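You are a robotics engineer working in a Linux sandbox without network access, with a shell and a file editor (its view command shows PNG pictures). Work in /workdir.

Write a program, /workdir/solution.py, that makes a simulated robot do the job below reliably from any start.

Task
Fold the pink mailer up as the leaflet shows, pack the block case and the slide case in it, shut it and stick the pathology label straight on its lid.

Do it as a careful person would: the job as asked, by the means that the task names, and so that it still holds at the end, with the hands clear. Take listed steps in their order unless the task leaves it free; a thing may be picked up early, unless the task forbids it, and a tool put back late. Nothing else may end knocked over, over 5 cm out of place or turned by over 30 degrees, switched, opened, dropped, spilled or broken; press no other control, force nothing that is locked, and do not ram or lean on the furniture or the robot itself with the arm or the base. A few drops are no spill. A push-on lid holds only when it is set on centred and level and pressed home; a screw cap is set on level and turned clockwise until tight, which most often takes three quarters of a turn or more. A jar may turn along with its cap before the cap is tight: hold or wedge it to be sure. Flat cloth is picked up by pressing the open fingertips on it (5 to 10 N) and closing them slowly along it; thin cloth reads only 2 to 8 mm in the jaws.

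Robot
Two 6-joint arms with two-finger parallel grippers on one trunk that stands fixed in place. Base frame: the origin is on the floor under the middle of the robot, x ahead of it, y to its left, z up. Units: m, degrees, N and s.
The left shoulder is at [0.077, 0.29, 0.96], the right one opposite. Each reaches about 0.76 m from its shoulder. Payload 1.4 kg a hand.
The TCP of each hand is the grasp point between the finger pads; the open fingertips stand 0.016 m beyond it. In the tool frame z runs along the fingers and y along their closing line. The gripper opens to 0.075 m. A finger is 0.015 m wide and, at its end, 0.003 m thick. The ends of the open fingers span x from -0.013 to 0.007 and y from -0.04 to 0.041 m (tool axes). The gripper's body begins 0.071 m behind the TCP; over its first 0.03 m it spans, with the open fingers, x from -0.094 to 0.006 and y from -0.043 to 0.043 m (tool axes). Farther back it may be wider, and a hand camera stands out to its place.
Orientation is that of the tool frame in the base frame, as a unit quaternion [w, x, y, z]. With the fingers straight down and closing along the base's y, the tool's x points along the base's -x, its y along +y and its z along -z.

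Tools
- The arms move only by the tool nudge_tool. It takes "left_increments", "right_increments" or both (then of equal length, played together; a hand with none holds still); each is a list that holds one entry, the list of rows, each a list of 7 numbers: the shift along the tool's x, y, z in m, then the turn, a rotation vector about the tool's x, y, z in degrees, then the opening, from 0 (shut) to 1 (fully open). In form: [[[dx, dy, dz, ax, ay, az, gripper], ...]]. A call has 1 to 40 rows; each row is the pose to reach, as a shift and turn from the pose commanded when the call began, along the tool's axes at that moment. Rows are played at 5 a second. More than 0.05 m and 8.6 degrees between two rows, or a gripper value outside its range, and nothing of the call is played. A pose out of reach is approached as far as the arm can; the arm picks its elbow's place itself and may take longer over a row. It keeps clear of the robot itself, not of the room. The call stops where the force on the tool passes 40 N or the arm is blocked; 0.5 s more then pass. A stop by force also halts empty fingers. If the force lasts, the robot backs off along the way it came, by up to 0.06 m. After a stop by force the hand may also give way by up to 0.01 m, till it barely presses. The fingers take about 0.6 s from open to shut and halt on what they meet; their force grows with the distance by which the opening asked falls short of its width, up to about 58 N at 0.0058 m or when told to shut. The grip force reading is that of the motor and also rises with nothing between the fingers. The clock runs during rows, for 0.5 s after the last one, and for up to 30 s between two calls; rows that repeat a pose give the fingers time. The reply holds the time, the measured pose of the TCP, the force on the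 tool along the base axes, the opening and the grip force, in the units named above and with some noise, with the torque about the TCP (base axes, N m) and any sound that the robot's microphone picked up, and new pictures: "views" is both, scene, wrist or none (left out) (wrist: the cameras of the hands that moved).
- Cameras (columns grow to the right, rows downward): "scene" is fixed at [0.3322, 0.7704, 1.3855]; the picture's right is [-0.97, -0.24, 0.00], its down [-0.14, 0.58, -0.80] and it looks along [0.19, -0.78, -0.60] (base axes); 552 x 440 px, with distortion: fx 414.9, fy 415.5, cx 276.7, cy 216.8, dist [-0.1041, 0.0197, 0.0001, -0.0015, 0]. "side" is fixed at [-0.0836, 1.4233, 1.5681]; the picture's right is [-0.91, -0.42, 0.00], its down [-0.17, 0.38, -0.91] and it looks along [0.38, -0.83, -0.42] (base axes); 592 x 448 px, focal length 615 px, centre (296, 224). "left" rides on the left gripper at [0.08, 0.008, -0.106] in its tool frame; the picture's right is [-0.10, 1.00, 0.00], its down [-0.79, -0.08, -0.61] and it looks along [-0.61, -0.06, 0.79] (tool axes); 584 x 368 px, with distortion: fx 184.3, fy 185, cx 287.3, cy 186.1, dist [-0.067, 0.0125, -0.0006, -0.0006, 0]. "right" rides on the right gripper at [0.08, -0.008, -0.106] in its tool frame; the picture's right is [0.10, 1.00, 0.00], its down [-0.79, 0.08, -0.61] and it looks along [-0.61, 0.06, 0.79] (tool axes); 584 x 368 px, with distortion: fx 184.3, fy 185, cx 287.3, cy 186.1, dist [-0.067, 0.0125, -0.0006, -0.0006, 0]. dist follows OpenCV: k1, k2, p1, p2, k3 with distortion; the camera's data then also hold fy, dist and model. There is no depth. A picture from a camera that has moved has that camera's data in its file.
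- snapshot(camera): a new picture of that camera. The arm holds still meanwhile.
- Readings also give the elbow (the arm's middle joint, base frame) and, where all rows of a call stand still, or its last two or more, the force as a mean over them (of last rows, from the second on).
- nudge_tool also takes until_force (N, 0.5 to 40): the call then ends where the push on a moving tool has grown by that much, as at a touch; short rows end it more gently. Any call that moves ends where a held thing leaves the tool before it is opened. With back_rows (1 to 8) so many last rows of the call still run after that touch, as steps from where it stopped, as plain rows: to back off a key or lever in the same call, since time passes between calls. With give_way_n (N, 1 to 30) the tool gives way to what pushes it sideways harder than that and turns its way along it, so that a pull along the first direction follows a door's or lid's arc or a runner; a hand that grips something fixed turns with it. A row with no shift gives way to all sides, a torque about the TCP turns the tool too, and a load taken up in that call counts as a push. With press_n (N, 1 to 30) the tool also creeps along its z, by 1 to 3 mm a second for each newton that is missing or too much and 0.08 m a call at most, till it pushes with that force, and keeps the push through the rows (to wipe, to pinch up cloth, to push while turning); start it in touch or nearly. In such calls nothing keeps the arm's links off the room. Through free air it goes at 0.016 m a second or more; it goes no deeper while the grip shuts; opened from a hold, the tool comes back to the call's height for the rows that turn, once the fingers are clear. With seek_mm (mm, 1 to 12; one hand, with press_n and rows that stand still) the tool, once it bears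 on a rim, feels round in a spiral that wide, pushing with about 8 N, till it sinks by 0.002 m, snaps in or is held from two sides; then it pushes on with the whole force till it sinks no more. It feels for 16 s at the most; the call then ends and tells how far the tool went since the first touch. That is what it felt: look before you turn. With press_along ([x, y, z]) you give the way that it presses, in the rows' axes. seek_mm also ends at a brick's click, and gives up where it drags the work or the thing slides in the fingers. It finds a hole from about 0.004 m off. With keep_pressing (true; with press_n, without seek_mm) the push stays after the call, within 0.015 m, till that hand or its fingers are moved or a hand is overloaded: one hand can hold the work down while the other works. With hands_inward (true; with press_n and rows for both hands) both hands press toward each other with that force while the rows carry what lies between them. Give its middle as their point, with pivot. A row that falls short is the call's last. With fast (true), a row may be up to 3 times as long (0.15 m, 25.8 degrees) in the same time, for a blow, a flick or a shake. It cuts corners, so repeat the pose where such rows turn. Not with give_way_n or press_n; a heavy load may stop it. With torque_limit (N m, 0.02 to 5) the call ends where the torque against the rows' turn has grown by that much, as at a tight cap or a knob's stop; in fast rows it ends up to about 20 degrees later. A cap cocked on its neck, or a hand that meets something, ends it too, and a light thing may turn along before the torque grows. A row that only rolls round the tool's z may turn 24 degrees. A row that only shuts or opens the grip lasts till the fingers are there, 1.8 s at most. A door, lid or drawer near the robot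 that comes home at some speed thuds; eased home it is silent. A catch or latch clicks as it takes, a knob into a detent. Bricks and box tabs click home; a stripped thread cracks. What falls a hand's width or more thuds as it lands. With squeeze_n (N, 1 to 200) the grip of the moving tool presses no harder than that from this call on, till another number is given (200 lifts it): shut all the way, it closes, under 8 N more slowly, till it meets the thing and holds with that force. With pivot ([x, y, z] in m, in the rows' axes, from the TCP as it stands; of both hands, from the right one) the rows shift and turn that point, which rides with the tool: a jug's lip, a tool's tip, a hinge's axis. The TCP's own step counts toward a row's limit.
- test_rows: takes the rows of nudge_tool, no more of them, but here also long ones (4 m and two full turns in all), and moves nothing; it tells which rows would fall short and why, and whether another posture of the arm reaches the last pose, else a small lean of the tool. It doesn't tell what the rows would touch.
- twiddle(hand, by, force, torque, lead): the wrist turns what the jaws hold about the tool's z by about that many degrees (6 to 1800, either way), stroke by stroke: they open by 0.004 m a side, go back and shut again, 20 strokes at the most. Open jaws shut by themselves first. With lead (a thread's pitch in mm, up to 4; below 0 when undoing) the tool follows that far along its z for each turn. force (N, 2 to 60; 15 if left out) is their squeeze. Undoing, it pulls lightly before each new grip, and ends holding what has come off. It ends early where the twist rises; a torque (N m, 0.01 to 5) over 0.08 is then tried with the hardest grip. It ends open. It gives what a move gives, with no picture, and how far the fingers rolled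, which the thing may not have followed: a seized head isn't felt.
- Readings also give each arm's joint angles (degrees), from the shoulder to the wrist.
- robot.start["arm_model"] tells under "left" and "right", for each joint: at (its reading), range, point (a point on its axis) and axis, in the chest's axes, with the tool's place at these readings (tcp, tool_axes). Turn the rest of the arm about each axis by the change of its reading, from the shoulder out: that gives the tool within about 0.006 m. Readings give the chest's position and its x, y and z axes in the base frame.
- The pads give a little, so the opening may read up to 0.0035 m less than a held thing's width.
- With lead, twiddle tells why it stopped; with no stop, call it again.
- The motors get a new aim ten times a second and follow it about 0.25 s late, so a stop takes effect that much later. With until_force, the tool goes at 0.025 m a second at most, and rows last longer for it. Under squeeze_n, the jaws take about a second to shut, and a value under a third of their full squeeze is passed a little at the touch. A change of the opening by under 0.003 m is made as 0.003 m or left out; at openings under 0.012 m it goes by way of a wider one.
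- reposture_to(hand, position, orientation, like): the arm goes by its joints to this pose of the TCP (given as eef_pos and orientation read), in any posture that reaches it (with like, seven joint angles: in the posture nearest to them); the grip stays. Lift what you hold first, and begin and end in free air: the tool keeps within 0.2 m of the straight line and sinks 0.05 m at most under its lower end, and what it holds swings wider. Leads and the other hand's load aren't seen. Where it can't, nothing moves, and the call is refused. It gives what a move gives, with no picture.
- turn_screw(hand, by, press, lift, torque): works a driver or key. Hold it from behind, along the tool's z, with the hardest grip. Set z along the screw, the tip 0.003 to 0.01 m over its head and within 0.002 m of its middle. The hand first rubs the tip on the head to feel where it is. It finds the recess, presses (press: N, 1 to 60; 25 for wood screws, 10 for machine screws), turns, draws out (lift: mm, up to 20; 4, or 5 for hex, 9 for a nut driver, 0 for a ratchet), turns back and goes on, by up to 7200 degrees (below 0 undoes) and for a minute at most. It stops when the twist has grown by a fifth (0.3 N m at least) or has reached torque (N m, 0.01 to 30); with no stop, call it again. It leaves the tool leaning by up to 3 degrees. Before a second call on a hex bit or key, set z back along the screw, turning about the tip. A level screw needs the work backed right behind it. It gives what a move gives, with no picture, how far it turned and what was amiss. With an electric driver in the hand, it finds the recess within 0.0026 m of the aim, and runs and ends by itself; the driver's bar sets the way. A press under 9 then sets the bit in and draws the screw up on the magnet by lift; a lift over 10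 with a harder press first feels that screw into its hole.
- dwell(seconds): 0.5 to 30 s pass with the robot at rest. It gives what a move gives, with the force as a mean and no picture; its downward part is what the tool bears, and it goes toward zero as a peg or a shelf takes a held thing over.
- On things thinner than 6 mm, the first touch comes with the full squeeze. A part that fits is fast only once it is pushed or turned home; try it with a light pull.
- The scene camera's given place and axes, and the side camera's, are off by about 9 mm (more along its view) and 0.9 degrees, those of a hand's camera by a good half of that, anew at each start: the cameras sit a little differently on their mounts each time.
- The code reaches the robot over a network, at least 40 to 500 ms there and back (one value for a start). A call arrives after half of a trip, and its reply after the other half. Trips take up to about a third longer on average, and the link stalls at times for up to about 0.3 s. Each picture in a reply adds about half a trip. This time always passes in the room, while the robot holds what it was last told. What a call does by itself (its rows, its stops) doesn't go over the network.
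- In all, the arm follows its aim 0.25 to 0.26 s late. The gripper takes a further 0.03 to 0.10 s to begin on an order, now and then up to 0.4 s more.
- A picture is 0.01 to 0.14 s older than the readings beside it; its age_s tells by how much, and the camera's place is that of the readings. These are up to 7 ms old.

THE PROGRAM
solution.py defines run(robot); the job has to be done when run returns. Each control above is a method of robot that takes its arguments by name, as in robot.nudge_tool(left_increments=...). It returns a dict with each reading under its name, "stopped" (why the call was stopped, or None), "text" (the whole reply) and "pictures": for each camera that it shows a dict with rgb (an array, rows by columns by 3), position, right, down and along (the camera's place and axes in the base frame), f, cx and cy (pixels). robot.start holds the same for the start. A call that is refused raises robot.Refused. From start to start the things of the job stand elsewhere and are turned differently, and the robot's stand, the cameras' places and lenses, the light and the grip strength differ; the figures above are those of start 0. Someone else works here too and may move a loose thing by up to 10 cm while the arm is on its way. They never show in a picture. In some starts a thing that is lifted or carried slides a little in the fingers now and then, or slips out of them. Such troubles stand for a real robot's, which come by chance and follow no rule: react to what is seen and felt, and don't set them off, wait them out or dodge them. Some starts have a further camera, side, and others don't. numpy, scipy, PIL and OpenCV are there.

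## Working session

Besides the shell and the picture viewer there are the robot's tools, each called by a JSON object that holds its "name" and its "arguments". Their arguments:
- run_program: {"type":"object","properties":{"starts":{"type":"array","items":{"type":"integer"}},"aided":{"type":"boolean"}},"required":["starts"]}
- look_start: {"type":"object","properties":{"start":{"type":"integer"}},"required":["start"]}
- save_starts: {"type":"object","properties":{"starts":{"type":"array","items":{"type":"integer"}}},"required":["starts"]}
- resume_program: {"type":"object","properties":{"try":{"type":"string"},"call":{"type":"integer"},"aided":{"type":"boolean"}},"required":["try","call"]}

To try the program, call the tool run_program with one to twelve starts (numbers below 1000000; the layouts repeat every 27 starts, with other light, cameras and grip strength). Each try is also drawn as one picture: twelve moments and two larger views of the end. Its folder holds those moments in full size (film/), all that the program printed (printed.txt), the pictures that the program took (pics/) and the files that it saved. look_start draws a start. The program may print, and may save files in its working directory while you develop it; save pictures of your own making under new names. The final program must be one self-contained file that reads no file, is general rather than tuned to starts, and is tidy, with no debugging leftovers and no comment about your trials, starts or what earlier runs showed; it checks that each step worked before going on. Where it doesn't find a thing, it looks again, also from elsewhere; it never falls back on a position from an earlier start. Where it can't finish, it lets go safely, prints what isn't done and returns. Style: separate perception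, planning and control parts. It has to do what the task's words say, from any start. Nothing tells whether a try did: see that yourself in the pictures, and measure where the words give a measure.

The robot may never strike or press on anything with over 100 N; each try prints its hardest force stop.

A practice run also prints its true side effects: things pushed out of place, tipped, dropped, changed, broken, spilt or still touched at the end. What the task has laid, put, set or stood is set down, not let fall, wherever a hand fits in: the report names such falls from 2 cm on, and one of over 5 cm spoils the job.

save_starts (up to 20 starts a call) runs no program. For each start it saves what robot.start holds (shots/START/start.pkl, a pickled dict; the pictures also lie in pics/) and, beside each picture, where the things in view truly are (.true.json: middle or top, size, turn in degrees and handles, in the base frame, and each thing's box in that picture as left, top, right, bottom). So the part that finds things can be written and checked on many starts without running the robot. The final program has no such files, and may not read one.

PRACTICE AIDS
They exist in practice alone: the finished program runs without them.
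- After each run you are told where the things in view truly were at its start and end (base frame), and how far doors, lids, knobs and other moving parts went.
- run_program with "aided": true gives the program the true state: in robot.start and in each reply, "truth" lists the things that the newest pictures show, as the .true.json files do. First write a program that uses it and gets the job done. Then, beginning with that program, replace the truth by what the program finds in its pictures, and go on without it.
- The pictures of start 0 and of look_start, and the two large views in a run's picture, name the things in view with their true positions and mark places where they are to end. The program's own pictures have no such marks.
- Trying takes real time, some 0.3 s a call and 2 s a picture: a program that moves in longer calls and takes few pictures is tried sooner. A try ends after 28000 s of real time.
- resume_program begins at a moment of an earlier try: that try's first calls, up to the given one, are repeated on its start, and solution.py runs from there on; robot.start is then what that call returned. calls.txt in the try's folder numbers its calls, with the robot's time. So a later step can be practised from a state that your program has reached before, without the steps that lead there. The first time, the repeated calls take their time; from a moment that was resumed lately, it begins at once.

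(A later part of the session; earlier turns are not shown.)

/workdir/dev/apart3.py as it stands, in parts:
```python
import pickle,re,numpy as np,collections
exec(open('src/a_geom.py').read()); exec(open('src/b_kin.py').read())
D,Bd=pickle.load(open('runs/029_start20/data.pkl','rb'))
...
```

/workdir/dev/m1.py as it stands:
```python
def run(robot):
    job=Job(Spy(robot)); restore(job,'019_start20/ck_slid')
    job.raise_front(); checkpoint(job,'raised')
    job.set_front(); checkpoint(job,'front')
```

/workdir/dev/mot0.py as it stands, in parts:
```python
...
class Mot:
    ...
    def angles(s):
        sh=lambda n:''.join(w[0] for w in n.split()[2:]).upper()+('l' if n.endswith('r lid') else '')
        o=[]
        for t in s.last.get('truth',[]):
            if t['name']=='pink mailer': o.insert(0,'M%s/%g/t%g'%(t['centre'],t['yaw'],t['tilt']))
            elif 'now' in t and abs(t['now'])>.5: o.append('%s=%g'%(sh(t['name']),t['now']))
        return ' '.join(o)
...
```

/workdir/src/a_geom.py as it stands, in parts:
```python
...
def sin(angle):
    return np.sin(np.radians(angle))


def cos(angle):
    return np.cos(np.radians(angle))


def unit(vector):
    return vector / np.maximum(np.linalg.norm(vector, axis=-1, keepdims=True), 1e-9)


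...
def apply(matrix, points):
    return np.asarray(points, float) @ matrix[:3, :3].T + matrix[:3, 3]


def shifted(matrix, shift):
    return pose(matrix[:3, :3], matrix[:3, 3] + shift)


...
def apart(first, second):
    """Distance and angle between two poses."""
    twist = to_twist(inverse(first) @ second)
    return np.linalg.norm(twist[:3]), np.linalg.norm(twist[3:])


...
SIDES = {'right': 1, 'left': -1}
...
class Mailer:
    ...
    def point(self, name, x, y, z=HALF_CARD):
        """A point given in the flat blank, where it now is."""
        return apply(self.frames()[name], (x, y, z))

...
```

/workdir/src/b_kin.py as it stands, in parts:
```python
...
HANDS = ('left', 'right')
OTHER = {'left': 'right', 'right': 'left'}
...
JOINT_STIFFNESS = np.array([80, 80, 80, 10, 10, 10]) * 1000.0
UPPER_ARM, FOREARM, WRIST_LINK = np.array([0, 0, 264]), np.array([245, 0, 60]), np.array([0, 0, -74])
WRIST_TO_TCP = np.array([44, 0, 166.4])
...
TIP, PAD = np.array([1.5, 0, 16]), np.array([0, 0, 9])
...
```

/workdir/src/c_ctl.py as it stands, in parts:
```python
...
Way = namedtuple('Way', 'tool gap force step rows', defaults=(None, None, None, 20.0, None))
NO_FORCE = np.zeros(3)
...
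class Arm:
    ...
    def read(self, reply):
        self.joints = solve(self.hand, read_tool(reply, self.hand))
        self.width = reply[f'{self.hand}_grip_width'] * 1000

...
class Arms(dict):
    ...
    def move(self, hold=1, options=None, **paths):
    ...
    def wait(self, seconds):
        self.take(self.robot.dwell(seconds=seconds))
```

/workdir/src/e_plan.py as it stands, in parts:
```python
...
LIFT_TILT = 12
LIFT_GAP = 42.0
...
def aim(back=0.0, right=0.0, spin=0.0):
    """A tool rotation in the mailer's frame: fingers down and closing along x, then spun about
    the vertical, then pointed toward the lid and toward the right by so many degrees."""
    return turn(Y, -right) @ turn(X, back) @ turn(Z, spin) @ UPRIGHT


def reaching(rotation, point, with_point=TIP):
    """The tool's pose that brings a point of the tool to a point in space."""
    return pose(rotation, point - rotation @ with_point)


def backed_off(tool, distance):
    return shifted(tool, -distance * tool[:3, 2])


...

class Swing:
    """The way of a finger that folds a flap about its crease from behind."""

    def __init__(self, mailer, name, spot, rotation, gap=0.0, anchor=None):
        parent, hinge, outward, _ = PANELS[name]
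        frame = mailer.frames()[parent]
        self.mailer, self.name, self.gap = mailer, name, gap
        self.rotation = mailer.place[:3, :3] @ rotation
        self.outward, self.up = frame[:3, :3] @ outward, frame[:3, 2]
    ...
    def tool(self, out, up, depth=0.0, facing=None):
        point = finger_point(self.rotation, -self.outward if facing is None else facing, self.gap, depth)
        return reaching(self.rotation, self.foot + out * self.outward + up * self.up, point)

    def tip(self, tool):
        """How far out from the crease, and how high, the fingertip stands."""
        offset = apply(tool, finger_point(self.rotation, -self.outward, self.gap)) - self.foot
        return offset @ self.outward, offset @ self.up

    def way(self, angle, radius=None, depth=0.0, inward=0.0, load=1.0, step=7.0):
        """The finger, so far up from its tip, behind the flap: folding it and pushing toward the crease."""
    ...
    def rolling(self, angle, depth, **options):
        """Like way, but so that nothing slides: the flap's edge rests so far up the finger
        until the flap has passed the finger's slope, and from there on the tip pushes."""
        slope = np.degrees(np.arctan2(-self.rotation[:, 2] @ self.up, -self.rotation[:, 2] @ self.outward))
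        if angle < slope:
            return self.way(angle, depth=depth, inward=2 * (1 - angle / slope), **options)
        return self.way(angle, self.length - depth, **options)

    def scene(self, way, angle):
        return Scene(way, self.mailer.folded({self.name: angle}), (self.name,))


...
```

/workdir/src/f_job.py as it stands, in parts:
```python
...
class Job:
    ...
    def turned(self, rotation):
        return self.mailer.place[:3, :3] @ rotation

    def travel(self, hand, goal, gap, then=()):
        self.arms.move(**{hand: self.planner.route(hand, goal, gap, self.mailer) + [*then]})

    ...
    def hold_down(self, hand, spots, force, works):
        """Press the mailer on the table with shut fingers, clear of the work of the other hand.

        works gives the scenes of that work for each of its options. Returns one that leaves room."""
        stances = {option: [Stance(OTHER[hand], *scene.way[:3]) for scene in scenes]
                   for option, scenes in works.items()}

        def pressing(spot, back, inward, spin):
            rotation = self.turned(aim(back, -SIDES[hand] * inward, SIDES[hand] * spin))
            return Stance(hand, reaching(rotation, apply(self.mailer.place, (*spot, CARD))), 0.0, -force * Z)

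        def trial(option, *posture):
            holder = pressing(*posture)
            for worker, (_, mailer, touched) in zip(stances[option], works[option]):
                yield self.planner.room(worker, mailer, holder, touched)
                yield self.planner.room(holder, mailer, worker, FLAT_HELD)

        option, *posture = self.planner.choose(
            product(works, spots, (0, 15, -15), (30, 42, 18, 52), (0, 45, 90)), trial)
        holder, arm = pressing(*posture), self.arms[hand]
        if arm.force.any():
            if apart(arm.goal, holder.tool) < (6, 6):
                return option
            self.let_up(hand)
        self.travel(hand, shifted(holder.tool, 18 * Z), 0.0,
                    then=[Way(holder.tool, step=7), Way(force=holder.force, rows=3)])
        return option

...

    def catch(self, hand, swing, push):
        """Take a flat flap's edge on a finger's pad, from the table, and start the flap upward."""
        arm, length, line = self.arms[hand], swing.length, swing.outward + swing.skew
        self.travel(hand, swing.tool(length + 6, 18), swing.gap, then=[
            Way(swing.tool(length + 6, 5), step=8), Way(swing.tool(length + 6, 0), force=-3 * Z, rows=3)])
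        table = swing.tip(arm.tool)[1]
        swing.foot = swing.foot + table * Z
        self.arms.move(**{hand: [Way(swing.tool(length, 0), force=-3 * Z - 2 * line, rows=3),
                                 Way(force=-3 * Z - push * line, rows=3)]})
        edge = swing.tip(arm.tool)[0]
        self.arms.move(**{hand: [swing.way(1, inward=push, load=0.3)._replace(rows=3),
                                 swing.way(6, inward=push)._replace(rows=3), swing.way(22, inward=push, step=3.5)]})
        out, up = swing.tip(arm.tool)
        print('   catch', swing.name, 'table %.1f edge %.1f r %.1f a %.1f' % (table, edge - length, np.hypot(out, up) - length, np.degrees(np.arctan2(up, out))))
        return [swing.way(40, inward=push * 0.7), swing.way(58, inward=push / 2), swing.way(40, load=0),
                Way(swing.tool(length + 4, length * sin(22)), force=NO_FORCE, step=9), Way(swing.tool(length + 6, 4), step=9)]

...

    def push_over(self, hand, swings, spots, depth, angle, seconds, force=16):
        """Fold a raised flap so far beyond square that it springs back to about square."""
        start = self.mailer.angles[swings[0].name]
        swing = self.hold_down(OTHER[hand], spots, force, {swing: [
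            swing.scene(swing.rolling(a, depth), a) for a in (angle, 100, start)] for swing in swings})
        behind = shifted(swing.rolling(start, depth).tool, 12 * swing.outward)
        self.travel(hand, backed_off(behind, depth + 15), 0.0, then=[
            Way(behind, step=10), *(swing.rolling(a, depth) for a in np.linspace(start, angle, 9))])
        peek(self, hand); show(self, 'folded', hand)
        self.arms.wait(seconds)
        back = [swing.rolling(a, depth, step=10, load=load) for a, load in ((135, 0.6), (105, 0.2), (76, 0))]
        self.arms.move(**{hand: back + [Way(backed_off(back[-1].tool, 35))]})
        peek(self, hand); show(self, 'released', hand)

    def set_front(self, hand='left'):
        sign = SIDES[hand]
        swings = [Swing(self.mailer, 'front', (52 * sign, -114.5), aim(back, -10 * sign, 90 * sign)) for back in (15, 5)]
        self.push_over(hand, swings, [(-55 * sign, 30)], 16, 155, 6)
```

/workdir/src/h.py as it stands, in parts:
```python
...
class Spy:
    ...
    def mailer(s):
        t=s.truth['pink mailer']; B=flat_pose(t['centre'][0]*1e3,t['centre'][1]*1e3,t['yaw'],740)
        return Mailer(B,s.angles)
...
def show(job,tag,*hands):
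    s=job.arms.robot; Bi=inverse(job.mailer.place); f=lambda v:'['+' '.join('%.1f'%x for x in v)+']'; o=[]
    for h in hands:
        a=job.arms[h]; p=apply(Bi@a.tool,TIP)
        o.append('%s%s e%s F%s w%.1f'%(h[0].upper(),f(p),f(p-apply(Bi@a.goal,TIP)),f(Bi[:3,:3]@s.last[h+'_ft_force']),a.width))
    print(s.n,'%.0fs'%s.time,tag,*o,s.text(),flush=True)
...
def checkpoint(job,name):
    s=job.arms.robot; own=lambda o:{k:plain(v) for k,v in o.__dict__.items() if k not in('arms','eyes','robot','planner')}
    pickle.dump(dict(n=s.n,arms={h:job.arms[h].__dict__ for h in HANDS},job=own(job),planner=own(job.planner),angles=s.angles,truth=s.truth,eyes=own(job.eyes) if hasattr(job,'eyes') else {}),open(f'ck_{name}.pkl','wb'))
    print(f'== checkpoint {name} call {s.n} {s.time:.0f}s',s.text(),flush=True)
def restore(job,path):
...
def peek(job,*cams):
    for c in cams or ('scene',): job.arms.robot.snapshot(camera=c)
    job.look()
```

{"name": "resume_program", "arguments": {"try": "019_start20", "call": 9, "aided": true}}

```text
start 20: the program ran to its end; ended at 87 s after 23 calls; force stops 0; side effects: post box is still touched; picture: runs/034_start20/film.png
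truly, at the start (base frame, m): pink mailer middle [0.389, 0.033, 0.741], turned -87.0 degrees; block case middle [0.563, -0.236, 0.758], turned -87.0 degrees; pink mailer inside top [0.393, 0.034, 0.743], turned -87.0 degrees; slide case middle [0.491, -0.24, 0.757], turned -87.0 degrees; pathology label middle [0.664, -0.231, 0.823], turned -87.0 degrees; pink mailer front wall middle [0.306, 0.029, 0.741], turned to 0.0 degrees (shut 90.0, open 0.0); pink mailer left front ear middle [0.303, 0.132, 0.741], turned to -0.0 degrees (shut 90.0, open 0.0); pink mailer right front ear middle [0.312, -0.073, 0.741], turned to -0.0 degrees (shut 90.0, open 0.0); pink mailer left outer wall middle [0.384, 0.148, 0.741], turned to -0.0 degrees (shut 90.0, open 0.0); pink mailer right outer wall middle [0.395, -0.081, 0.741], turned to -0.0 degrees (shut 90.0, open 0.0); pink mailer right inner wall middle [0.398, -0.15, 0.741], turned to -0.0 degrees (shut 90.0, open 0.0); pink mailer left wall top middle [0.382, 0.183, 0.741], turned to -0.0 degrees (shut 90.0, open 0.0); pink mailer right wall top middle [0.396, -0.116, 0.741], turned to -0.0 degrees (shut 90.0, open 0.0); pink mailer back wall middle [0.472, 0.037, 0.741], turned to -0.0 degrees (shut 90.0, open 0.0); pink mailer left inner wall middle [0.38, 0.217, 0.741], turned to -0.0 degrees (shut 90.0, open 0.0); pink mailer left back ear middle [0.466, 0.14, 0.741], turned to 0.0 degrees (shut 90.0, open 0.0)
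truly, at the end (base frame, m): pink mailer middle [0.451, 0.108, 0.741], turned -91.0 degrees; block case middle [0.563, -0.236, 0.758], turned -87.0 degrees; pink mailer inside top [0.455, 0.108, 0.743], turned -91.0 degrees; slide case middle [0.491, -0.24, 0.757], turned -87.0 degrees; pathology label middle [0.664, -0.231, 0.823], turned -87.0 degrees; pink mailer right back ear middle [0.531, 0.004, 0.742], turned to 0.9 degrees (shut 90.0, open 0.0); pink mailer right outer wall middle [0.449, -0.007, 0.742], turned to 0.0 degrees (shut 90.0, open 0.0); pink mailer back wall middle [0.535, 0.106, 0.742], turned to 0.0 degrees (shut 90.0, open 0.0); pink mailer right wall top middle [0.448, -0.042, 0.742], turned to 0.0 degrees (shut 90.0, open 0.0); pink mailer front wall middle [0.371, 0.11, 0.752], turned to 19.9 degrees (shut 90.0, open 0.0); pink mailer right front ear middle [0.369, 0.007, 0.752], turned to 0.5 degrees (shut 90.0, open 0.0); pink mailer right inner wall middle [0.447, -0.076, 0.742], turned to -0.0 degrees (shut 90.0, open 0.0); pink mailer left front ear middle [0.38, 0.205, 0.768], turned to 47.8 degrees (shut 90.0, open 0.0); pink mailer right lid wing middle [0.614, 0.009, 0.742], turned to 0.8 degrees (shut 90.0, open 0.0); pink mailer lid middle [0.616, 0.104, 0.742], turned to 0.0 degrees (shut 90.0, open 0.0); pink mailer left back ear middle [0.535, 0.209, 0.742], turned to 0.0 degrees (shut 90.0, open 0.0)
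truly, parts that move: pink mailer front wall turns from 90 (shut) to 0 (open) degrees: 0 at the start, 0 to 23.4 on the way, 19.9 at the end; pink mailer left front ear turns from 90 (shut) to 0 (open) degrees: -0 at the start, -0 to 90 on the way, 47.8 at the end; pink mailer right front ear turns from 90 (shut) to 0 (open) degrees: -0 at the start, -0 to 0.5 on the way, 0.5 at the end; pink mailer left outer wall turns from 90 (shut) to 0 (open) degrees: -0 at the start, -0 to -0 on the way, 0 at the end; pink mailer right outer wall turns from 90 (shut) to 0 (open) degrees: -0 at the start, -0 to 0.7 on the way, 0 at the end; pink mailer right inner wall turns from 90 (shut) to 0 (open) degrees: -0 at the start, -0 to -0 on the way, -0 at the end; pink mailer left wall top turns from 90 (shut) to 0 (open) degrees: -0 at the start, -0 to -0 on the way, 0 at the end; pink mailer right wall top turns from 90 (shut) to 0 (open) degrees: -0 at the start, -0 to -0 on the way, 0 at the end
   choose 19 [None, (45, -30), 0, 30, 0] (6, array([ 19., 122.,  20., 103.,  40.,  58.,  50.]))
   catch left front ear table -2.4 edge -2.8 r -2.3 a 19.3
15 38s lifted L[-111.9 -91.0 6.1] e[0.3 -4.0 0.2] F[0.5 -0.5 1.4] w42.0 M(408 65 1|-91 t0) LFE=9
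17 43s around L[-81.6 -87.3 29.3] e[-3.2 0.6 -1.2] F[-1.4 -2.2 0.5] w7.7 M(408 65 1|-91 t0) LFE=83
18 46s pinched L[-78.7 -87.8 29.5] e[-0.2 0.1 -1.0] F[-1.3 -1.4 0.0] w2.5 M(408 65 1|-91 t0) LFE=90
20 49s raised L[-82.5 -76.7 33.5] e[-4.4 -31.5 -0.2] F[-0.1 -7.7 3.6] w3.5 M(420 62 1|-97 t0) F=10 LFE=89
22 54s flattened L[-92.7 -54.4 35.6] e[16.8 -31.4 8.4] F[0.3 -6.7 5.4] w28.8 M(417 91 1|-64 t0) F=23 LFE=73
24 56s free L[-104.5 -24.4 74.4] e[5.0 -1.3 2.2] F[-0.2 -0.7 -1.3] w40.3 M(417 91 2|-64 t0) F=7 LFE=48
== checkpoint raised call 24 56s M(417 91 2|-64 t0) F=7 LFE=48
   choose 14 [(55, 30), 15, 30, 0] (0, array([172., 107.,  20.,  83.,  40.,  60.,  14.]))
29 76s folded L[-49.2 -116.1 7.9] e[-30.8 -50.7 -15.2] F[-2.4 -7.1 4.2] w0.0 M(451 108 1|-91 t0) F=11 LFE=48
32 86s released L[-3.0 -126.3 78.2] e[-2.1 1.9 -0.9] F[-2.0 -0.1 -0.6] w0.0 M(451 108 1|-91 t0) F=20 LFE=48
== checkpoint front call 32 86s M(451 108 1|-91 t0) F=20 LFE=48
```

```bash
cd /workdir
python3 - <<'E'
s=open('src/f_job.py').read()
a=s.index('    def catch'); b=s.index('    def push_over')
s=s[:a]+'''    def catch(self, hand, swing, push, angle):
        """Take a flat flap's edge on a finger's pad, from the table, and bend the flap up."""
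        arm, length, line = self.arms[hand], swing.length, swing.outward + swing.skew
        self.travel(hand, swing.tool(length + 6, 18), swing.gap, then=[
            Way(swing.tool(length + 6, 5), step=8), Way(swing.tool(length + 6, 0), force=-3 * Z, rows=3)])
        table = swing.tip(arm.tool)[1]
        swing.foot = swing.foot + table * Z
        self.arms.move(**{hand: [Way(swing.tool(length, 0), force=-3 * Z - 2 * line, rows=3),
                                 Way(force=-3 * Z - push * line, rows=3)]})
        edge = swing.tip(arm.tool)[0]
        self.arms.move(**{hand: [swing.way(1, inward=push, load=0.3)._replace(rows=3),
                                 swing.way(6, inward=push)._replace(rows=3), swing.way(22, inward=push, step=4),
                                 swing.way((22 + angle) / 2, inward=push), swing.way(angle, inward=push)]})
        out, up = swing.tip(arm.tool)
        print('   catch', swing.name, 'table %.1f edge %.1f r %.1f a %.1f' % (table, edge - length, np.hypot(out, up) - length, np.degrees(np.arctan2(up, out))))
        rest = rest_angle(angle)
        self.arms.move(hold=0, **{hand: [swing.way((angle + rest) / 2, inward=push / 2, load=0.5), swing.way(rest, load=0),
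                                 Way(swing.tool(length + 8, length * sin(rest) + 3), step=9),
                                 Way(swing.tool(length + 8, length * sin(rest) + 25))]})
        peek(self, hand); show(self, 'caught', hand)

    def pinch_way(self, mailer, name, spot, rotation, force=NO_FORCE, step=8):
        return Way(reaching(self.turned(rotation), mailer.point(name, *spot), PAD), 0.0, force, step)

    def raise_front(self, hand='left'):
        """Bend a front ear up a little, so that a finger gets under it, and raise the front wall there."""
        sign = SIDES[hand]
        anchor = (-25 * sign, 22)
        ear = Swing(self.mailer, f'{hand} front ear', (128.3 * sign, -76), aim(0, -sign * LIFT_TILT), LIFT_GAP, (-25 * sign, -40))
        wall = Swing(self.mailer, 'front', (101 * sign, -111.5), aim(15, 0, 90 * sign), LIFT_GAP, (60 * sign, 22))
        self.hold_down(OTHER[hand], [anchor], 26, {None: [
            ear.scene(ear.way(0, inward=6), 0), wall.scene(wall.way(0, inward=6), 0), wall.scene(wall.way(55, inward=5), 55)]})
        self.catch(hand, ear, 6, 44)
        checkpoint(self, 'ear')
        self.catch(hand, wall, 5.5, 56)

'''+s[b:]
s=s.replace("force=16):","force=22):")
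open('src/f_job.py','w').write(s)
s=open('src/e_plan.py').read()
s=s.replace('''class Swing:''','''def rest_angle(angle):
    """Where a crease comes to rest after a short fold to an angle."""
    return 0.55 * (angle - 11)


class Swing:''')
open('src/e_plan.py','w').write(s)
E
./mk dev/m1.py; AP=45 timeout 200 python3 dev/fake.py 20
```

```text
   choose 20 [None, (25, 22), 0, 30, 0] (0, array([163.,  62.,  20.,  70.,  40.,  29.,  50.]))
   catch left front ear table 0.0 edge -0.0 r 1.0 a 43.5
15 18s caught L[-115.8 -76.0 44.4] e[0.0 -0.0 0.0] F[-1.1 -0.3 0.4] w42.0 M(408 65 2|-90 t0) 
== checkpoint ear call 15 18s M(408 65 2|-90 t0) 
   catch front table -0.0 edge -0.0 r 1.2 a 55.4
20 33s caught L[-101.0 -99.2 55.6] e[-0.0 -0.0 -0.0] F[-1.1 -0.3 0.4] w42.0 M(408 65 2|-90 t0) 
== checkpoint raised call 20 33s M(408 65 2|-90 t0) 
   choose 20 [(55, 30), 0, 30, 0] (0, array([168., 113.,  20.,  83.,  40.,  60.,  29.]))
24 46s folded L[-46.5 -12.0 23.0] e[-0.0 -0.0 -0.0] F[-1.1 -0.3 0.4] w2.0 M(408 65 2|-90 t0) 
27 54s released L[-59.4 -75.8 79.1] e[0.0 0.0 -0.0] F[-1.1 -0.3 0.4] w2.0 M(408 65 2|-90 t0) 
== checkpoint front call 27 54s M(408 65 2|-90 t0) 
```

```bash
cd /workdir; sed -i 's/aim(15, 0, 90 \* sign), LIFT_GAP, (60/aim(15, 0, 90 * sign), 70.0, (60/' src/f_job.py; ./mk dev/m1.py; AP=45 timeout 200 python3 dev/fake.py 20 | head -3
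```

```text
   choose 20 [None, (25, 22), 0, 30, 0] (0, array([163.,  62.,  20.,  70.,  40.,  29.,  50.]))
   catch left front ear table 0.0 edge -0.0 r 1.0 a 43.5
15 18s caught L[-115.8 -76.0 44.4] e[0.0 -0.0 0.0] F[-1.1 -0.3 0.4] w42.0 M(408 65 2|-90 t0) Traceback (most recent call last):
  File "/workdir/dev/fake.py", line 36, in <module>
    G['FAKE']=f; G['run'](f)
                 ~~~~~~~~^^^
  File "solution.py", line 871, in run
    job.raise_front(); checkpoint(job,'raised')
    ~~~~~~~~~~~~~~~^^
  File "solution.py", line 786, in raise_front
    checkpoint(self, 'ear')
    ~~~~~~~~~~^^^^^^^^^^^^^
  File "solution.py", line 855, in checkpoint
    print(f'== checkpoint {name} call {s.n} {s.time:.0f}s',s.text(),flush=True)
    ~~~~~^^^^^^^^^^^^^^^^^^^^^^^^^^^^^^^^^^^^^^^^^^^^^^^^^^^^^^^^^^^^^^^^^^^^^^
BrokenPipeError: [Errno 32] Broken pipe
Exception ignored on flushing sys.stdout:
BrokenPipeError: [Errno 32] Broken pipe
```

{"name": "resume_program", "arguments": {"try": "019_start20", "call": 9, "aided": true}}

```text
start 20: the program ran to its end; ended at 76 s after 18 calls; force stops 0; side effects: post box is still touched; picture: runs/035_start20/film.png
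truly, at the start (base frame, m): pink mailer middle [0.389, 0.033, 0.741], turned -87.0 degrees; block case middle [0.563, -0.236, 0.758], turned -87.0 degrees; pink mailer inside top [0.393, 0.034, 0.743], turned -87.0 degrees; slide case middle [0.491, -0.24, 0.757], turned -87.0 degrees; pathology label middle [0.664, -0.231, 0.823], turned -87.0 degrees; pink mailer front wall middle [0.306, 0.029, 0.741], turned to 0.0 degrees (shut 90.0, open 0.0); pink mailer left front ear middle [0.303, 0.132, 0.741], turned to -0.0 degrees (shut 90.0, open 0.0); pink mailer right front ear middle [0.312, -0.073, 0.741], turned to -0.0 degrees (shut 90.0, open 0.0); pink mailer left outer wall middle [0.384, 0.148, 0.741], turned to -0.0 degrees (shut 90.0, open 0.0); pink mailer right outer wall middle [0.395, -0.081, 0.741], turned to -0.0 degrees (shut 90.0, open 0.0); pink mailer right inner wall middle [0.398, -0.15, 0.741], turned to -0.0 degrees (shut 90.0, open 0.0); pink mailer left wall top middle [0.382, 0.183, 0.741], turned to -0.0 degrees (shut 90.0, open 0.0); pink mailer right wall top middle [0.396, -0.116, 0.741], turned to -0.0 degrees (shut 90.0, open 0.0); pink mailer back wall middle [0.472, 0.037, 0.741], turned to -0.0 degrees (shut 90.0, open 0.0); pink mailer left inner wall middle [0.38, 0.217, 0.741], turned to -0.0 degrees (shut 90.0, open 0.0); pink mailer left back ear middle [0.466, 0.14, 0.741], turned to 0.0 degrees (shut 90.0, open 0.0)
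truly, at the end (base frame, m): pink mailer middle [0.418, 0.069, 0.741], turned -97.0 degrees; block case middle [0.563, -0.236, 0.758], turned -87.0 degrees; pink mailer inside top [0.422, 0.068, 0.743], turned -97.0 degrees; slide case middle [0.491, -0.24, 0.757], turned -87.0 degrees; pathology label middle [0.664, -0.231, 0.823], turned -87.0 degrees; pink mailer right outer wall middle [0.405, -0.046, 0.742], turned to 0.2 degrees (shut 90.0, open 0.0); pink mailer right back ear middle [0.487, -0.043, 0.742], turned to 0.3 degrees (shut 90.0, open 0.0); pink mailer back wall middle [0.501, 0.059, 0.742], turned to 0.0 degrees (shut 90.0, open 0.0); pink mailer front wall middle [0.35, 0.077, 0.767], turned to 55.5 degrees (shut 90.0, open 0.0); pink mailer right wall top middle [0.4, -0.08, 0.742], turned to 0.0 degrees (shut 90.0, open 0.0); pink mailer left front ear middle [0.368, 0.177, 0.77], turned to 17.7 degrees (shut 90.0, open 0.0); pink mailer right front ear middle [0.338, -0.025, 0.766], turned to 0.0 degrees (shut 90.0, open 0.0); pink mailer right inner wall middle [0.396, -0.114, 0.742], turned to -0.0 degrees (shut 90.0, open 0.0); pink mailer right lid wing middle [0.57, -0.045, 0.742], turned to 0.2 degrees (shut 90.0, open 0.0); pink mailer lid middle [0.581, 0.049, 0.742], turned to -0.0 degrees (shut 90.0, open 0.0); pink mailer left outer wall middle [0.432, 0.183, 0.742], turned to 0.0 degrees (shut 90.0, open 0.0)
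truly, parts that move: pink mailer front wall turns from 90 (shut) to 0 (open) degrees: 0 at the start, 0 to 97.9 on the way, 55.5 at the end; pink mailer left front ear turns from 90 (shut) to 0 (open) degrees: -0 at the start, -0 to 41.4 on the way, 17.7 at the end; pink mailer right front ear turns from 90 (shut) to 0 (open) degrees: -0 at the start, -0 to -0 on the way, 0 at the end; pink mailer left outer wall turns from 90 (shut) to 0 (open) degrees: -0 at the start, -0 to -0 on the way, 0 at the end; pink mailer right outer wall turns from 90 (shut) to 0 (open) degrees: -0 at the start, -0 to 0.2 on the way, 0.2 at the end; pink mailer right inner wall turns from 90 (shut) to 0 (open) degrees: -0 at the start, -0 to -0 on the way, -0 at the end; pink mailer left wall top turns from 90 (shut) to 0 (open) degrees: -0 at the start, -0 to 0.9 on the way, 0.9 at the end; pink mailer right wall top turns from 90 (shut) to 0 (open) degrees: -0 at the start, -0 to -0 on the way, 0 at the end
   choose 20 [None, (25, 22), 0, 30, 0] (0, array([163.,  62.,  20.,  70.,  40.,  29.,  50.]))
   catch left front ear table -2.5 edge -2.9 r -1.1 a 44.0
15 38s caught L[-115.5 -73.1 42.6] e[0.3 2.9 0.7] F[-0.0 -0.3 -1.9] w42.0 M(408 65 1|-90 t0) LFE=18
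== checkpoint ear call 15 38s M(408 65 1|-90 t0) LFE=18
   catch front table -1.2 edge 11.1 r -3.3 a 60.7
20 54s caught L[-96.6 -85.7 59.8] e[2.9 2.8 1.8] F[-1.0 0.1 -1.1] w70.0 M(409 65 1|-91 t0) F=24 LFE=18
== checkpoint raised call 20 54s M(409 65 1|-91 t0) F=24 LFE=18
   choose 20 [(55, 30), 0, 30, 0] (0, array([169., 114.,  20.,  83.,  40.,  60.,  29.]))
24 65s folded L[-48.9 -50.8 10.0] e[-6.9 -29.0 -13.0] F[-0.9 -6.0 4.5] w0.0 M(416 68 1|-95 t0) F=98 LFE=18
27 76s released L[-45.8 -90.2 80.6] e[0.3 -0.2 1.5] F[0.2 0.7 -0.8] w0.0 M(418 69 1|-97 t0) F=56 LFE=18
== checkpoint front call 27 76s M(418 69 1|-97 t0) F=56 LFE=18
```

```bash
cd /workdir
python3 - <<'E'
s=open('src/f_job.py').read()
a=s.index('    def push_over'); b=s.index('    def set_front')
s=s[:a]+'''    def bend(self, hand, way_at, angle, end, stride=28):
        """Follow a fold's arc, pushing the harder the more the finger lags. Returns the angle reached.

        way_at gives the way for an angle and a multiple of the fold's expected force."""
        arm, load = self.arms[hand], 1.1
        for _ in range(int((end - angle) / stride) + 5):
            target = min(angle + stride, end)
            self.arms.move(hold=0, **{hand: [way_at((angle + target) / 2, load), way_at(target, load)]})
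            before, after = (apply(way_at(target + step, 1).tool, TIP) for step in (-2, 0))
            lag = (after - apply(arm.tool, TIP)) @ unit(after - before)
            angle = target - 2 * lag / np.linalg.norm(after - before)
            load = np.clip(load + 0.8 * TIP_STIFFNESS * lag / np.linalg.norm(way_at(target, 1).force), 0.4, 2.8)
            print('   bend %.0f: %.0f load %.1f' % (target, angle, load), end=''); show(self, '', hand)
            if angle > end - 4:
                break
        return angle

    def push_over(self, hand, swings, spots, depth, angle, seconds, force=30):
        """Fold a raised flap so far beyond square that it springs back to about square."""
        start = self.mailer.angles[swings[0].name]
        swing = self.hold_down(OTHER[hand], spots, force, {swing: [
            swing.scene(swing.rolling(a, depth), a) for a in (angle, 100, start)] for swing in swings})
        behind = shifted(swing.rolling(start, depth).tool, 12 * swing.outward)
        self.travel(hand, backed_off(behind, depth + 15), 0.0, then=[
            Way(behind, step=10), swing.rolling(start, depth, load=0.3), swing.rolling(start + 15, depth)])
        self.bend(hand, lambda a, load: swing.rolling(a, depth, load=load), start + 15, angle)
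        peek(self, hand); show(self, 'folded', *HANDS)
        self.arms.wait(seconds)
        back = [swing.rolling(a, depth, step=10, load=load) for a, load in ((135, 0.6), (105, 0.2), (76, 0))]
        self.arms.move(**{hand: back + [Way(backed_off(back[-1].tool, 35))]})
        peek(self, hand); show(self, 'released', hand)

'''+s[b:]
s=s.replace("(52 * sign, -114.5)","(60 * sign, -114.5)").replace("[(-55 * sign, 30)], 16, 155, 6","[(-25 * sign, 24)], 15, 155, 6")
s=s.replace("anchor = (-25 * sign, 22)","anchor = (-25 * sign, 24)").replace("[anchor], 26,","[anchor], 30,")
s=s.replace("""            if apart(arm.goal, holder.tool) < (6, 6):
                return option
""","""            if max(apart(arm.goal, holder.tool)) < 8:
                self.arms.move(**{hand: [Way(force=holder.force, rows=2)]})
                return option
""")
open('src/f_job.py','w').write(s)
s=open('src/b_kin.py').read()
s=s.replace("UPPER_ARM, F","TIP_STIFFNESS = 0.22\nUPPER_ARM, F",1)
open('src/b_kin.py','w').write(s)
E
cat > dev/m1.py <<'E'
def run(robot):
    job=Job(Spy(robot)); restore(job,'035_start20/ck_raised')
    job.set_front(); checkpoint(job,'front')
E
./mk dev/m1.py; AP=45 timeout 200 python3 dev/fake.py 20
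```

```text
   choose 17 [(25, 24), -15, 30, 0] (4, array([100.,  52.,  20.,  69.,  40.,  17.,  50.]))
   bend 66: 66 load 1.124 13s  L[-60.0 -77.9 42.9] e[-0.0 -0.0 -0.0] F[-1.1 -0.3 0.4] w2.0 M(409 65 1|-91 t0) F=24 LFE=18
   bend 94: 94 load 1.125 14s  L[-59.4 -51.6 48.9] e[-0.0 -0.0 -0.0] F[-1.1 -0.3 0.4] w2.0 M(409 65 1|-91 t0) F=24 LFE=18
   bend 122: 122 load 1.126 16s  L[-56.2 -29.4 42.8] e[-0.0 -0.0 -0.0] F[-1.1 -0.3 0.4] w2.0 M(409 65 1|-91 t0) F=24 LFE=18
   bend 150: 150 load 1.127 17s  L[-54.5 -12.9 26.8] e[0.0 -0.0 0.0] F[-1.1 -0.3 0.4] w2.0 M(409 65 1|-91 t0) F=24 LFE=18
   bend 155: 155 load 1.128 18s  L[-54.5 -11.0 23.5] e[-0.0 -0.0 -0.0] F[-1.1 -0.3 0.4] w2.0 M(409 65 1|-91 t0) F=24 LFE=18
29 18s folded L[-54.5 -11.0 23.5] e[-0.0 -0.0 -0.0] F[-1.1 -0.3 0.4] w2.0 R[25.0 24.0 3.0] e[-0.0 -0.0 0.0] F[0.4 0.4 0.0] w2.0 M(409 65 1|-91 t0) F=24 LFE=18
32 27s released L[-67.4 -76.0 80.1] e[0.0 -0.0 0.0] F[-1.1 -0.3 0.4] w2.0 M(409 65 1|-91 t0) F=24 LFE=18
== checkpoint front call 32 27s M(409 65 1|-91 t0) F=24 LFE=18
```

{"name": "resume_program", "arguments": {"try": "035_start20", "call": 20, "aided": true}}

```text
start 20: the program ran to its end; ended at 84 s after 13 calls; force stops 0; side effects: post box is still touched; picture: runs/036_start20/film.png
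truly, at the start (base frame, m): pink mailer middle [0.389, 0.033, 0.741], turned -87.0 degrees; block case middle [0.563, -0.236, 0.758], turned -87.0 degrees; pink mailer inside top [0.393, 0.034, 0.743], turned -87.0 degrees; slide case middle [0.491, -0.24, 0.757], turned -87.0 degrees; pathology label middle [0.664, -0.231, 0.823], turned -87.0 degrees; pink mailer front wall middle [0.306, 0.029, 0.741], turned to 0.0 degrees (shut 90.0, open 0.0); pink mailer left front ear middle [0.303, 0.132, 0.741], turned to -0.0 degrees (shut 90.0, open 0.0); pink mailer right front ear middle [0.312, -0.073, 0.741], turned to -0.0 degrees (shut 90.0, open 0.0); pink mailer left outer wall middle [0.384, 0.148, 0.741], turned to -0.0 degrees (shut 90.0, open 0.0); pink mailer right outer wall middle [0.395, -0.081, 0.741], turned to -0.0 degrees (shut 90.0, open 0.0); pink mailer right inner wall middle [0.398, -0.15, 0.741], turned to -0.0 degrees (shut 90.0, open 0.0); pink mailer left wall top middle [0.382, 0.183, 0.741], turned to -0.0 degrees (shut 90.0, open 0.0); pink mailer right wall top middle [0.396, -0.116, 0.741], turned to -0.0 degrees (shut 90.0, open 0.0); pink mailer back wall middle [0.472, 0.037, 0.741], turned to -0.0 degrees (shut 90.0, open 0.0); pink mailer left inner wall middle [0.38, 0.217, 0.741], turned to -0.0 degrees (shut 90.0, open 0.0); pink mailer left back ear middle [0.466, 0.14, 0.741], turned to 0.0 degrees (shut 90.0, open 0.0)
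truly, at the end (base frame, m): pink mailer middle [0.412, 0.065, 0.741], turned -93.0 degrees; block case middle [0.563, -0.236, 0.758], turned -87.0 degrees; pink mailer inside top [0.416, 0.065, 0.743], turned -93.0 degrees; slide case middle [0.491, -0.24, 0.757], turned -87.0 degrees; pathology label middle [0.664, -0.231, 0.823], turned -87.0 degrees; pink mailer back wall middle [0.495, 0.061, 0.742], turned to 0.0 degrees (shut 90.0, open 0.0); pink mailer left front ear middle [0.354, 0.169, 0.77], turned to 14.2 degrees (shut 90.0, open 0.0); pink mailer right outer wall middle [0.407, -0.05, 0.742], turned to 0.1 degrees (shut 90.0, open 0.0); pink mailer right back ear middle [0.489, -0.041, 0.742], turned to 0.1 degrees (shut 90.0, open 0.0); pink mailer front wall middle [0.344, 0.068, 0.768], turned to 58.0 degrees (shut 90.0, open 0.0); pink mailer right front ear middle [0.34, -0.035, 0.767], turned to 0.0 degrees (shut 90.0, open 0.0); pink mailer right wall top middle [0.406, -0.085, 0.742], turned to 0.1 degrees (shut 90.0, open 0.0); pink mailer left outer wall middle [0.417, 0.18, 0.742], turned to 0.1 degrees (shut 90.0, open 0.0); pink mailer lid middle [0.577, 0.058, 0.742], turned to -0.0 degrees (shut 90.0, open 0.0); pink mailer left back ear middle [0.498, 0.164, 0.742], turned to 0.1 degrees (shut 90.0, open 0.0); pink mailer right lid wing middle [0.572, -0.037, 0.742], turned to 0.0 degrees (shut 90.0, open 0.0)
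truly, parts that move: pink mailer front wall turns from 90 (shut) to 0 (open) degrees: 0 at the start, 0 to 99.8 on the way, 58 at the end; pink mailer left front ear turns from 90 (shut) to 0 (open) degrees: -0 at the start, -0 to 41.4 on the way, 14.2 at the end; pink mailer right front ear turns from 90 (shut) to 0 (open) degrees: -0 at the start, -0 to -0 on the way, 0 at the end; pink mailer left outer wall turns from 90 (shut) to 0 (open) degrees: -0 at the start, -0.1 to 0.1 on the way, 0.1 at the end; pink mailer right outer wall turns from 90 (shut) to 0 (open) degrees: -0 at the start, -0 to 0.1 on the way, 0.1 at the end; pink mailer right inner wall turns from 90 (shut) to 0 (open) degrees: -0 at the start, -0 to -0 on the way, -0 at the end; pink mailer left wall top turns from 90 (shut) to 0 (open) degrees: -0 at the start, -0 to 0.4 on the way, 0.4 at the end; pink mailer right wall top turns from 90 (shut) to 0 (open) degrees: -0 at the start, -0 to 0.1 on the way, 0.1 at the end
   choose 17 [(25, 24), -15, 30, 0] (4, array([100.,  52.,  20.,  69.,  40.,  17.,  50.]))
   bend 66: 69 load 1.024 66s  L[-62.9 -75.5 44.8] e[-2.9 2.4 1.9] F[-2.5 -6.3 4.2] w0.0 M(409 65 1|-91 t0) F=67 LFE=18
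   bend 97: 102 load 0.825 68s  L[-62.8 -45.1 49.5] e[-3.8 4.6 0.7] F[-1.5 -5.1 1.3] w0.0 M(409 65 1|-91 t0) F=98 LFE=18
   bend 130: 113 load 1.326 69s  L[-61.2 -46.9 31.4] e[-5.6 -22.4 -8.2] F[-0.7 -9.6 4.7] w0.0 M(409 65 1|-91 t0) F=98 LFE=18
   bend 141: 126 load 1.827 71s  L[-62.7 -47.5 22.0] e[-8.2 -29.9 -11.2] F[-0.2 -7.6 2.5] w0.0 M(409 65 1|-91 t0) F=98 LFE=17
   bend 154: 149 load 1.928 72s  L[-65.7 -48.7 8.4] e[-11.2 -37.2 -16.1] F[-0.9 -8.7 6.5] w0.0 M(410 65 1|-91 t0) F=99 LFE=17
   bend 155: 152 load 2.029 74s  L[-65.9 -48.9 6.0] e[-11.4 -37.9 -17.4] F[-0.2 -9.7 8.3] w0.0 M(410 65 2|-92 t0) F=99 LFE=17
30 74s folded L[-65.0 -51.0 6.0] e[-10.8 -38.1 -17.4] F[-0.1 -9.7 8.3] w0.0 R[30.5 20.7 -8.8] e[5.8 -2.8 -11.8] F[0.6 -0.9 31.6] w0.0 M(410 65 2|-92 t0) F=100 LFE=16
33 84s released L[-65.2 -79.8 80.0] e[-0.6 1.6 -0.1] F[-0.8 -0.0 -0.9] w0.0 M(412 65 1|-93 t0) F=58 LFE=14
== checkpoint front call 33 84s M(412 65 1|-93 t0) F=58 LFE=14
```

```bash
cd /workdir; cat > dev/m1.py <<'E'
def run(robot):
    job=Job(Spy(robot)); restore(job,'036_start20/ck_front'); self=job; hand='left'
    sw=Swing(self.mailer,'left front ear',(-118,-92),aim(-20,10,-60))
    def w(a,load): # from the inner face, opening the ear
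        across=cos(a)*sw.up-sin(a)*sw.outward
        return Way(sw.tool(38*cos(a)-1.5*sin(a),1.5+38*sin(a)+1.5*cos(a),0,-across),0.,-load*2.2*across,6)
    self.travel(hand,backed_off(w(45,0).tool,25),0.,then=[w(45,0),w(15,.5),w(-5,1),w(-20,1.3)])
    peek(self,hand); show(self,'back',hand)
    self.arms.move(left=[w(-30,2)]); peek(self,hand); show(self,'back',hand)
    self.arms.move(left=[w(0,0),w(40,0),Way(backed_off(w(40,0).tool,30))]); peek(self,hand); show(self,'off',hand)
    job.set_front(); checkpoint(job,'front')
E
./mk dev/m1.py; AP=45 timeout 200 python3 dev/fake.py 20 | cut -c1-150
```

```text
35 7s back L[-115.1 -79.6 28.7] e[0.0 0.0 -0.0] F[-1.1 -0.4 0.4] w2.0 M(412 65 1|-93 t0) F=58 LFE=14
37 9s back L[-118.5 -87.9 25.6] e[-0.0 -0.0 -0.0] F[-1.1 -0.4 0.4] w2.0 M(412 65 1|-93 t0) F=58 LFE=14
39 12s off L[-109.0 -36.9 76.4] e[0.0 0.0 0.0] F[-1.1 -0.4 0.4] w2.0 M(412 65 1|-93 t0) F=58 LFE=14
   choose 20 [(25, 24), -15, 30, 0] (1, array([ 54., 158.,  20.,  23.,  20.,  22.,  28.]))
   bend 101: 101 load 1.142 20s  L[-58.6 -46.2 48.5] e[-0.0 -0.0 0.0] F[-1.1 -0.4 0.4] w2.0 M(412 65 1|-93 t0) F=58 LFE=14
   bend 129: 129 load 1.143 21s  L[-55.6 -24.9 39.9] e[0.0 0.0 0.0] F[-1.1 -0.4 0.4] w2.0 M(412 65 1|-93 t0) F=58 LFE=14
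   bend 155: 155 load 1.144 23s  L[-54.5 -11.0 23.5] e[0.0 0.0 0.0] F[-1.1 -0.4 0.4] w2.0 M(412 65 1|-93 t0) F=58 LFE=14
45 23s folded L[-54.5 -11.0 23.5] e[0.0 0.0 0.0] F[-1.1 -0.4 0.4] w2.0 R[24.3 21.9 3.0] e[-0.0 -0.0 0.0] F[0.4 0.4 0.0] w2.0 M(412 65 1|-93 t0) F=58 L
48 32s released L[-67.4 -76.0 80.1] e[-0.0 -0.0 -0.0] F[-1.1 -0.4 0.4] w2.0 M(412 65 1|-93 t0) F=58 LFE=14
== checkpoint front call 48 32s M(412 65 1|-93 t0) F=58 LFE=14
```

{"name": "resume_program", "arguments": {"try": "036_start20", "call": 33, "aided": true}}

```text
start 20: the program ran to its end; ended at 126 s after 20 calls; force stops 0; side effects: post box is still touched; picture: runs/037_start20/film.png
truly, at the start (base frame, m): pink mailer middle [0.389, 0.033, 0.741], turned -87.0 degrees; block case middle [0.563, -0.236, 0.758], turned -87.0 degrees; pink mailer inside top [0.393, 0.034, 0.743], turned -87.0 degrees; slide case middle [0.491, -0.24, 0.757], turned -87.0 degrees; pathology label middle [0.664, -0.231, 0.823], turned -87.0 degrees; pink mailer front wall middle [0.306, 0.029, 0.741], turned to 0.0 degrees (shut 90.0, open 0.0); pink mailer left front ear middle [0.303, 0.132, 0.741], turned to -0.0 degrees (shut 90.0, open 0.0); pink mailer right front ear middle [0.312, -0.073, 0.741], turned to -0.0 degrees (shut 90.0, open 0.0); pink mailer left outer wall middle [0.384, 0.148, 0.741], turned to -0.0 degrees (shut 90.0, open 0.0); pink mailer right outer wall middle [0.395, -0.081, 0.741], turned to -0.0 degrees (shut 90.0, open 0.0); pink mailer right inner wall middle [0.398, -0.15, 0.741], turned to -0.0 degrees (shut 90.0, open 0.0); pink mailer left wall top middle [0.382, 0.183, 0.741], turned to -0.0 degrees (shut 90.0, open 0.0); pink mailer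 right wall top middle [0.396, -0.116, 0.741], turned to -0.0 degrees (shut 90.0, open 0.0); pink mailer back wall middle [0.472, 0.037, 0.741], turned to -0.0 degrees (shut 90.0, open 0.0); pink mailer left inner wall middle [0.38, 0.217, 0.741], turned to -0.0 degrees (shut 90.0, open 0.0); pink mailer left back ear middle [0.466, 0.14, 0.741], turned to 0.0 degrees (shut 90.0, open 0.0)
truly, at the end (base frame, m): pink mailer middle [0.413, 0.065, 0.741], turned -93.0 degrees; block case middle [0.563, -0.236, 0.758], turned -87.0 degrees; pink mailer inside top [0.417, 0.065, 0.743], turned -93.0 degrees; slide case middle [0.491, -0.24, 0.757], turned -87.0 degrees; pathology label middle [0.664, -0.231, 0.823], turned -87.0 degrees; pink mailer back wall middle [0.496, 0.061, 0.742], turned to 0.0 degrees (shut 90.0, open 0.0); pink mailer left front ear middle [0.362, 0.17, 0.771], turned to -5.7 degrees (shut 90.0, open 0.0); pink mailer right outer wall middle [0.407, -0.05, 0.742], turned to 0.0 degrees (shut 90.0, open 0.0); pink mailer right back ear middle [0.489, -0.041, 0.742], turned to 0.1 degrees (shut 90.0, open 0.0); pink mailer front wall middle [0.359, 0.067, 0.773], turned to 86.7 degrees (shut 90.0, open 0.0); pink mailer right front ear middle [0.35, -0.034, 0.771], turned to -11.2 degrees (shut 90.0, open 0.0); pink mailer right wall top middle [0.406, -0.085, 0.742], turned to 0.1 degrees (shut 90.0, open 0.0); pink mailer left outer wall middle [0.418, 0.18, 0.741], turned to 0.0 degrees (shut 90.0, open 0.0); pink mailer lid middle [0.577, 0.058, 0.742], turned to -0.0 degrees (shut 90.0, open 0.0); pink mailer left back ear middle [0.499, 0.164, 0.742], turned to 0.1 degrees (shut 90.0, open 0.0); pink mailer left wall top middle [0.419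, 0.215, 0.742], turned to 0.3 degrees (shut 90.0, open 0.0)
truly, parts that move: pink mailer front wall turns from 90 (shut) to 0 (open) degrees: 0 at the start, 0 to 145.8 on the way, 86.7 at the end; pink mailer left front ear turns from 90 (shut) to 0 (open) degrees: -0 at the start, -26.2 to 18.2 on the way, -5.7 at the end; pink mailer right front ear turns from 90 (shut) to 0 (open) degrees: -0 at the start, -25.9 to -0 on the way, -11.2 at the end; pink mailer left outer wall turns from 90 (shut) to 0 (open) degrees: -0 at the start, -0.1 to 0.1 on the way, 0 at the end; pink mailer right outer wall turns from 90 (shut) to 0 (open) degrees: -0 at the start, -0 to 0.1 on the way, 0 at the end; pink mailer right inner wall turns from 90 (shut) to 0 (open) degrees: -0 at the start, -0 to -0 on the way, -0 at the end; pink mailer left wall top turns from 90 (shut) to 0 (open) degrees: -0 at the start, -0 to 0.4 on the way, 0.3 at the end; pink mailer right wall top turns from 90 (shut) to 0 (open) degrees: -0 at the start, -0 to 0.1 on the way, 0.1 at the end
35 90s back L[-115.4 -88.6 27.0] e[-0.4 -9.1 -1.7] F[-0.0 2.8 -0.3] w0.0 M(412 65 1|-93 t0) F=37 LFE=-4
37 92s back L[-117.7 -100.0 25.2] e[2.3 -14.2 -0.4] F[-0.1 2.7 0.7] w0.0 M(412 65 1|-92 t0) F=28 LFE=-3
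39 95s off L[-111.4 -32.3 75.2] e[-1.8 2.8 -1.2] F[1.5 -0.2 -0.6] w0.0 M(412 65 1|-92 t0) F=44 LFE=4
   choose 20 [(25, 24), -15, 30, 0] (1, array([ 43., 161.,  20.,  23.,  20.,  22.,  28.]))
   bend 88: 109 load 0.442 105s  L[-56.0 -40.1 53.8] e[4.2 17.4 5.1] F[-1.8 -3.6 -1.2] w0.0 M(412 65 1|-92 t0) F=102 LFE=4
   bend 137: 133 load 0.643 107s  L[-55.0 -26.4 33.7] e[-0.1 -6.6 -1.9] F[-1.4 -4.2 2.8] w0.0 M(412 65 1|-92 t0) F=126
   bend 155: 147 load 0.844 109s  L[-54.9 -19.7 26.9] e[-0.4 -8.6 3.4] F[-1.8 -6.8 9.8] w0.0 M(412 65 1|-92 t0) F=139 RFE=-6 LFE=-6
   bend 155: 149 load 1.045 110s  L[-55.0 -17.9 25.2] e[-0.5 -6.9 1.7] F[-1.0 -6.5 9.3] w0.0 M(412 65 1|-93 t0) F=142 RFE=-14 LFE=-15
   bend 155: 150 load 1.246 111s  L[-54.9 -17.6 25.0] e[-0.4 -6.6 1.5] F[-1.1 -6.2 8.8] w0.0 M(412 65 1|-93 t0) F=143 RFE=-17 LFE=-19
   bend 155: 150 load 1.347 113s  L[-55.0 -17.5 24.9] e[-0.5 -6.5 1.4] F[-0.3 -5.0 8.7] w0.0 M(412 65 1|-93 t0) F=143 RFE=-18 LFE=-19
   bend 155: 150 load 1.548 114s  L[-54.9 -17.4 24.8] e[-0.4 -6.4 1.3] F[-0.4 -4.9 8.3] w0.0 M(412 65 1|-93 t0) F=143 RFE=-18 LFE=-19
   bend 155: 151 load 1.649 115s  L[-55.1 -17.2 24.1] e[-0.6 -6.2 0.6] F[-0.3 -5.9 10.5] w0.0 M(412 65 1|-93 t0) F=144 RFE=-19 LFE=-20
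50 115s folded L[-54.8 -18.2 24.1] e[-0.5 -6.2 0.6] F[-0.2 -5.9 10.5] w0.0 R[30.4 20.2 -9.6] e[6.1 -1.7 -12.6] F[-0.9 -0.0 30.7] w0.0 M(412 65 1|-93 t0) F=145 RFE=-21 LFE=-22
53 125s released L[-66.3 -74.6 81.1] e[-0.3 3.6 1.0] F[-1.0 0.7 -0.4] w0.0 M(413 65 1|-93 t0) F=87 RFE=-11 LFE=-6
== checkpoint front call 53 125s M(413 65 1|-93 t0) F=87 RFE=-11 LFE=-6
```

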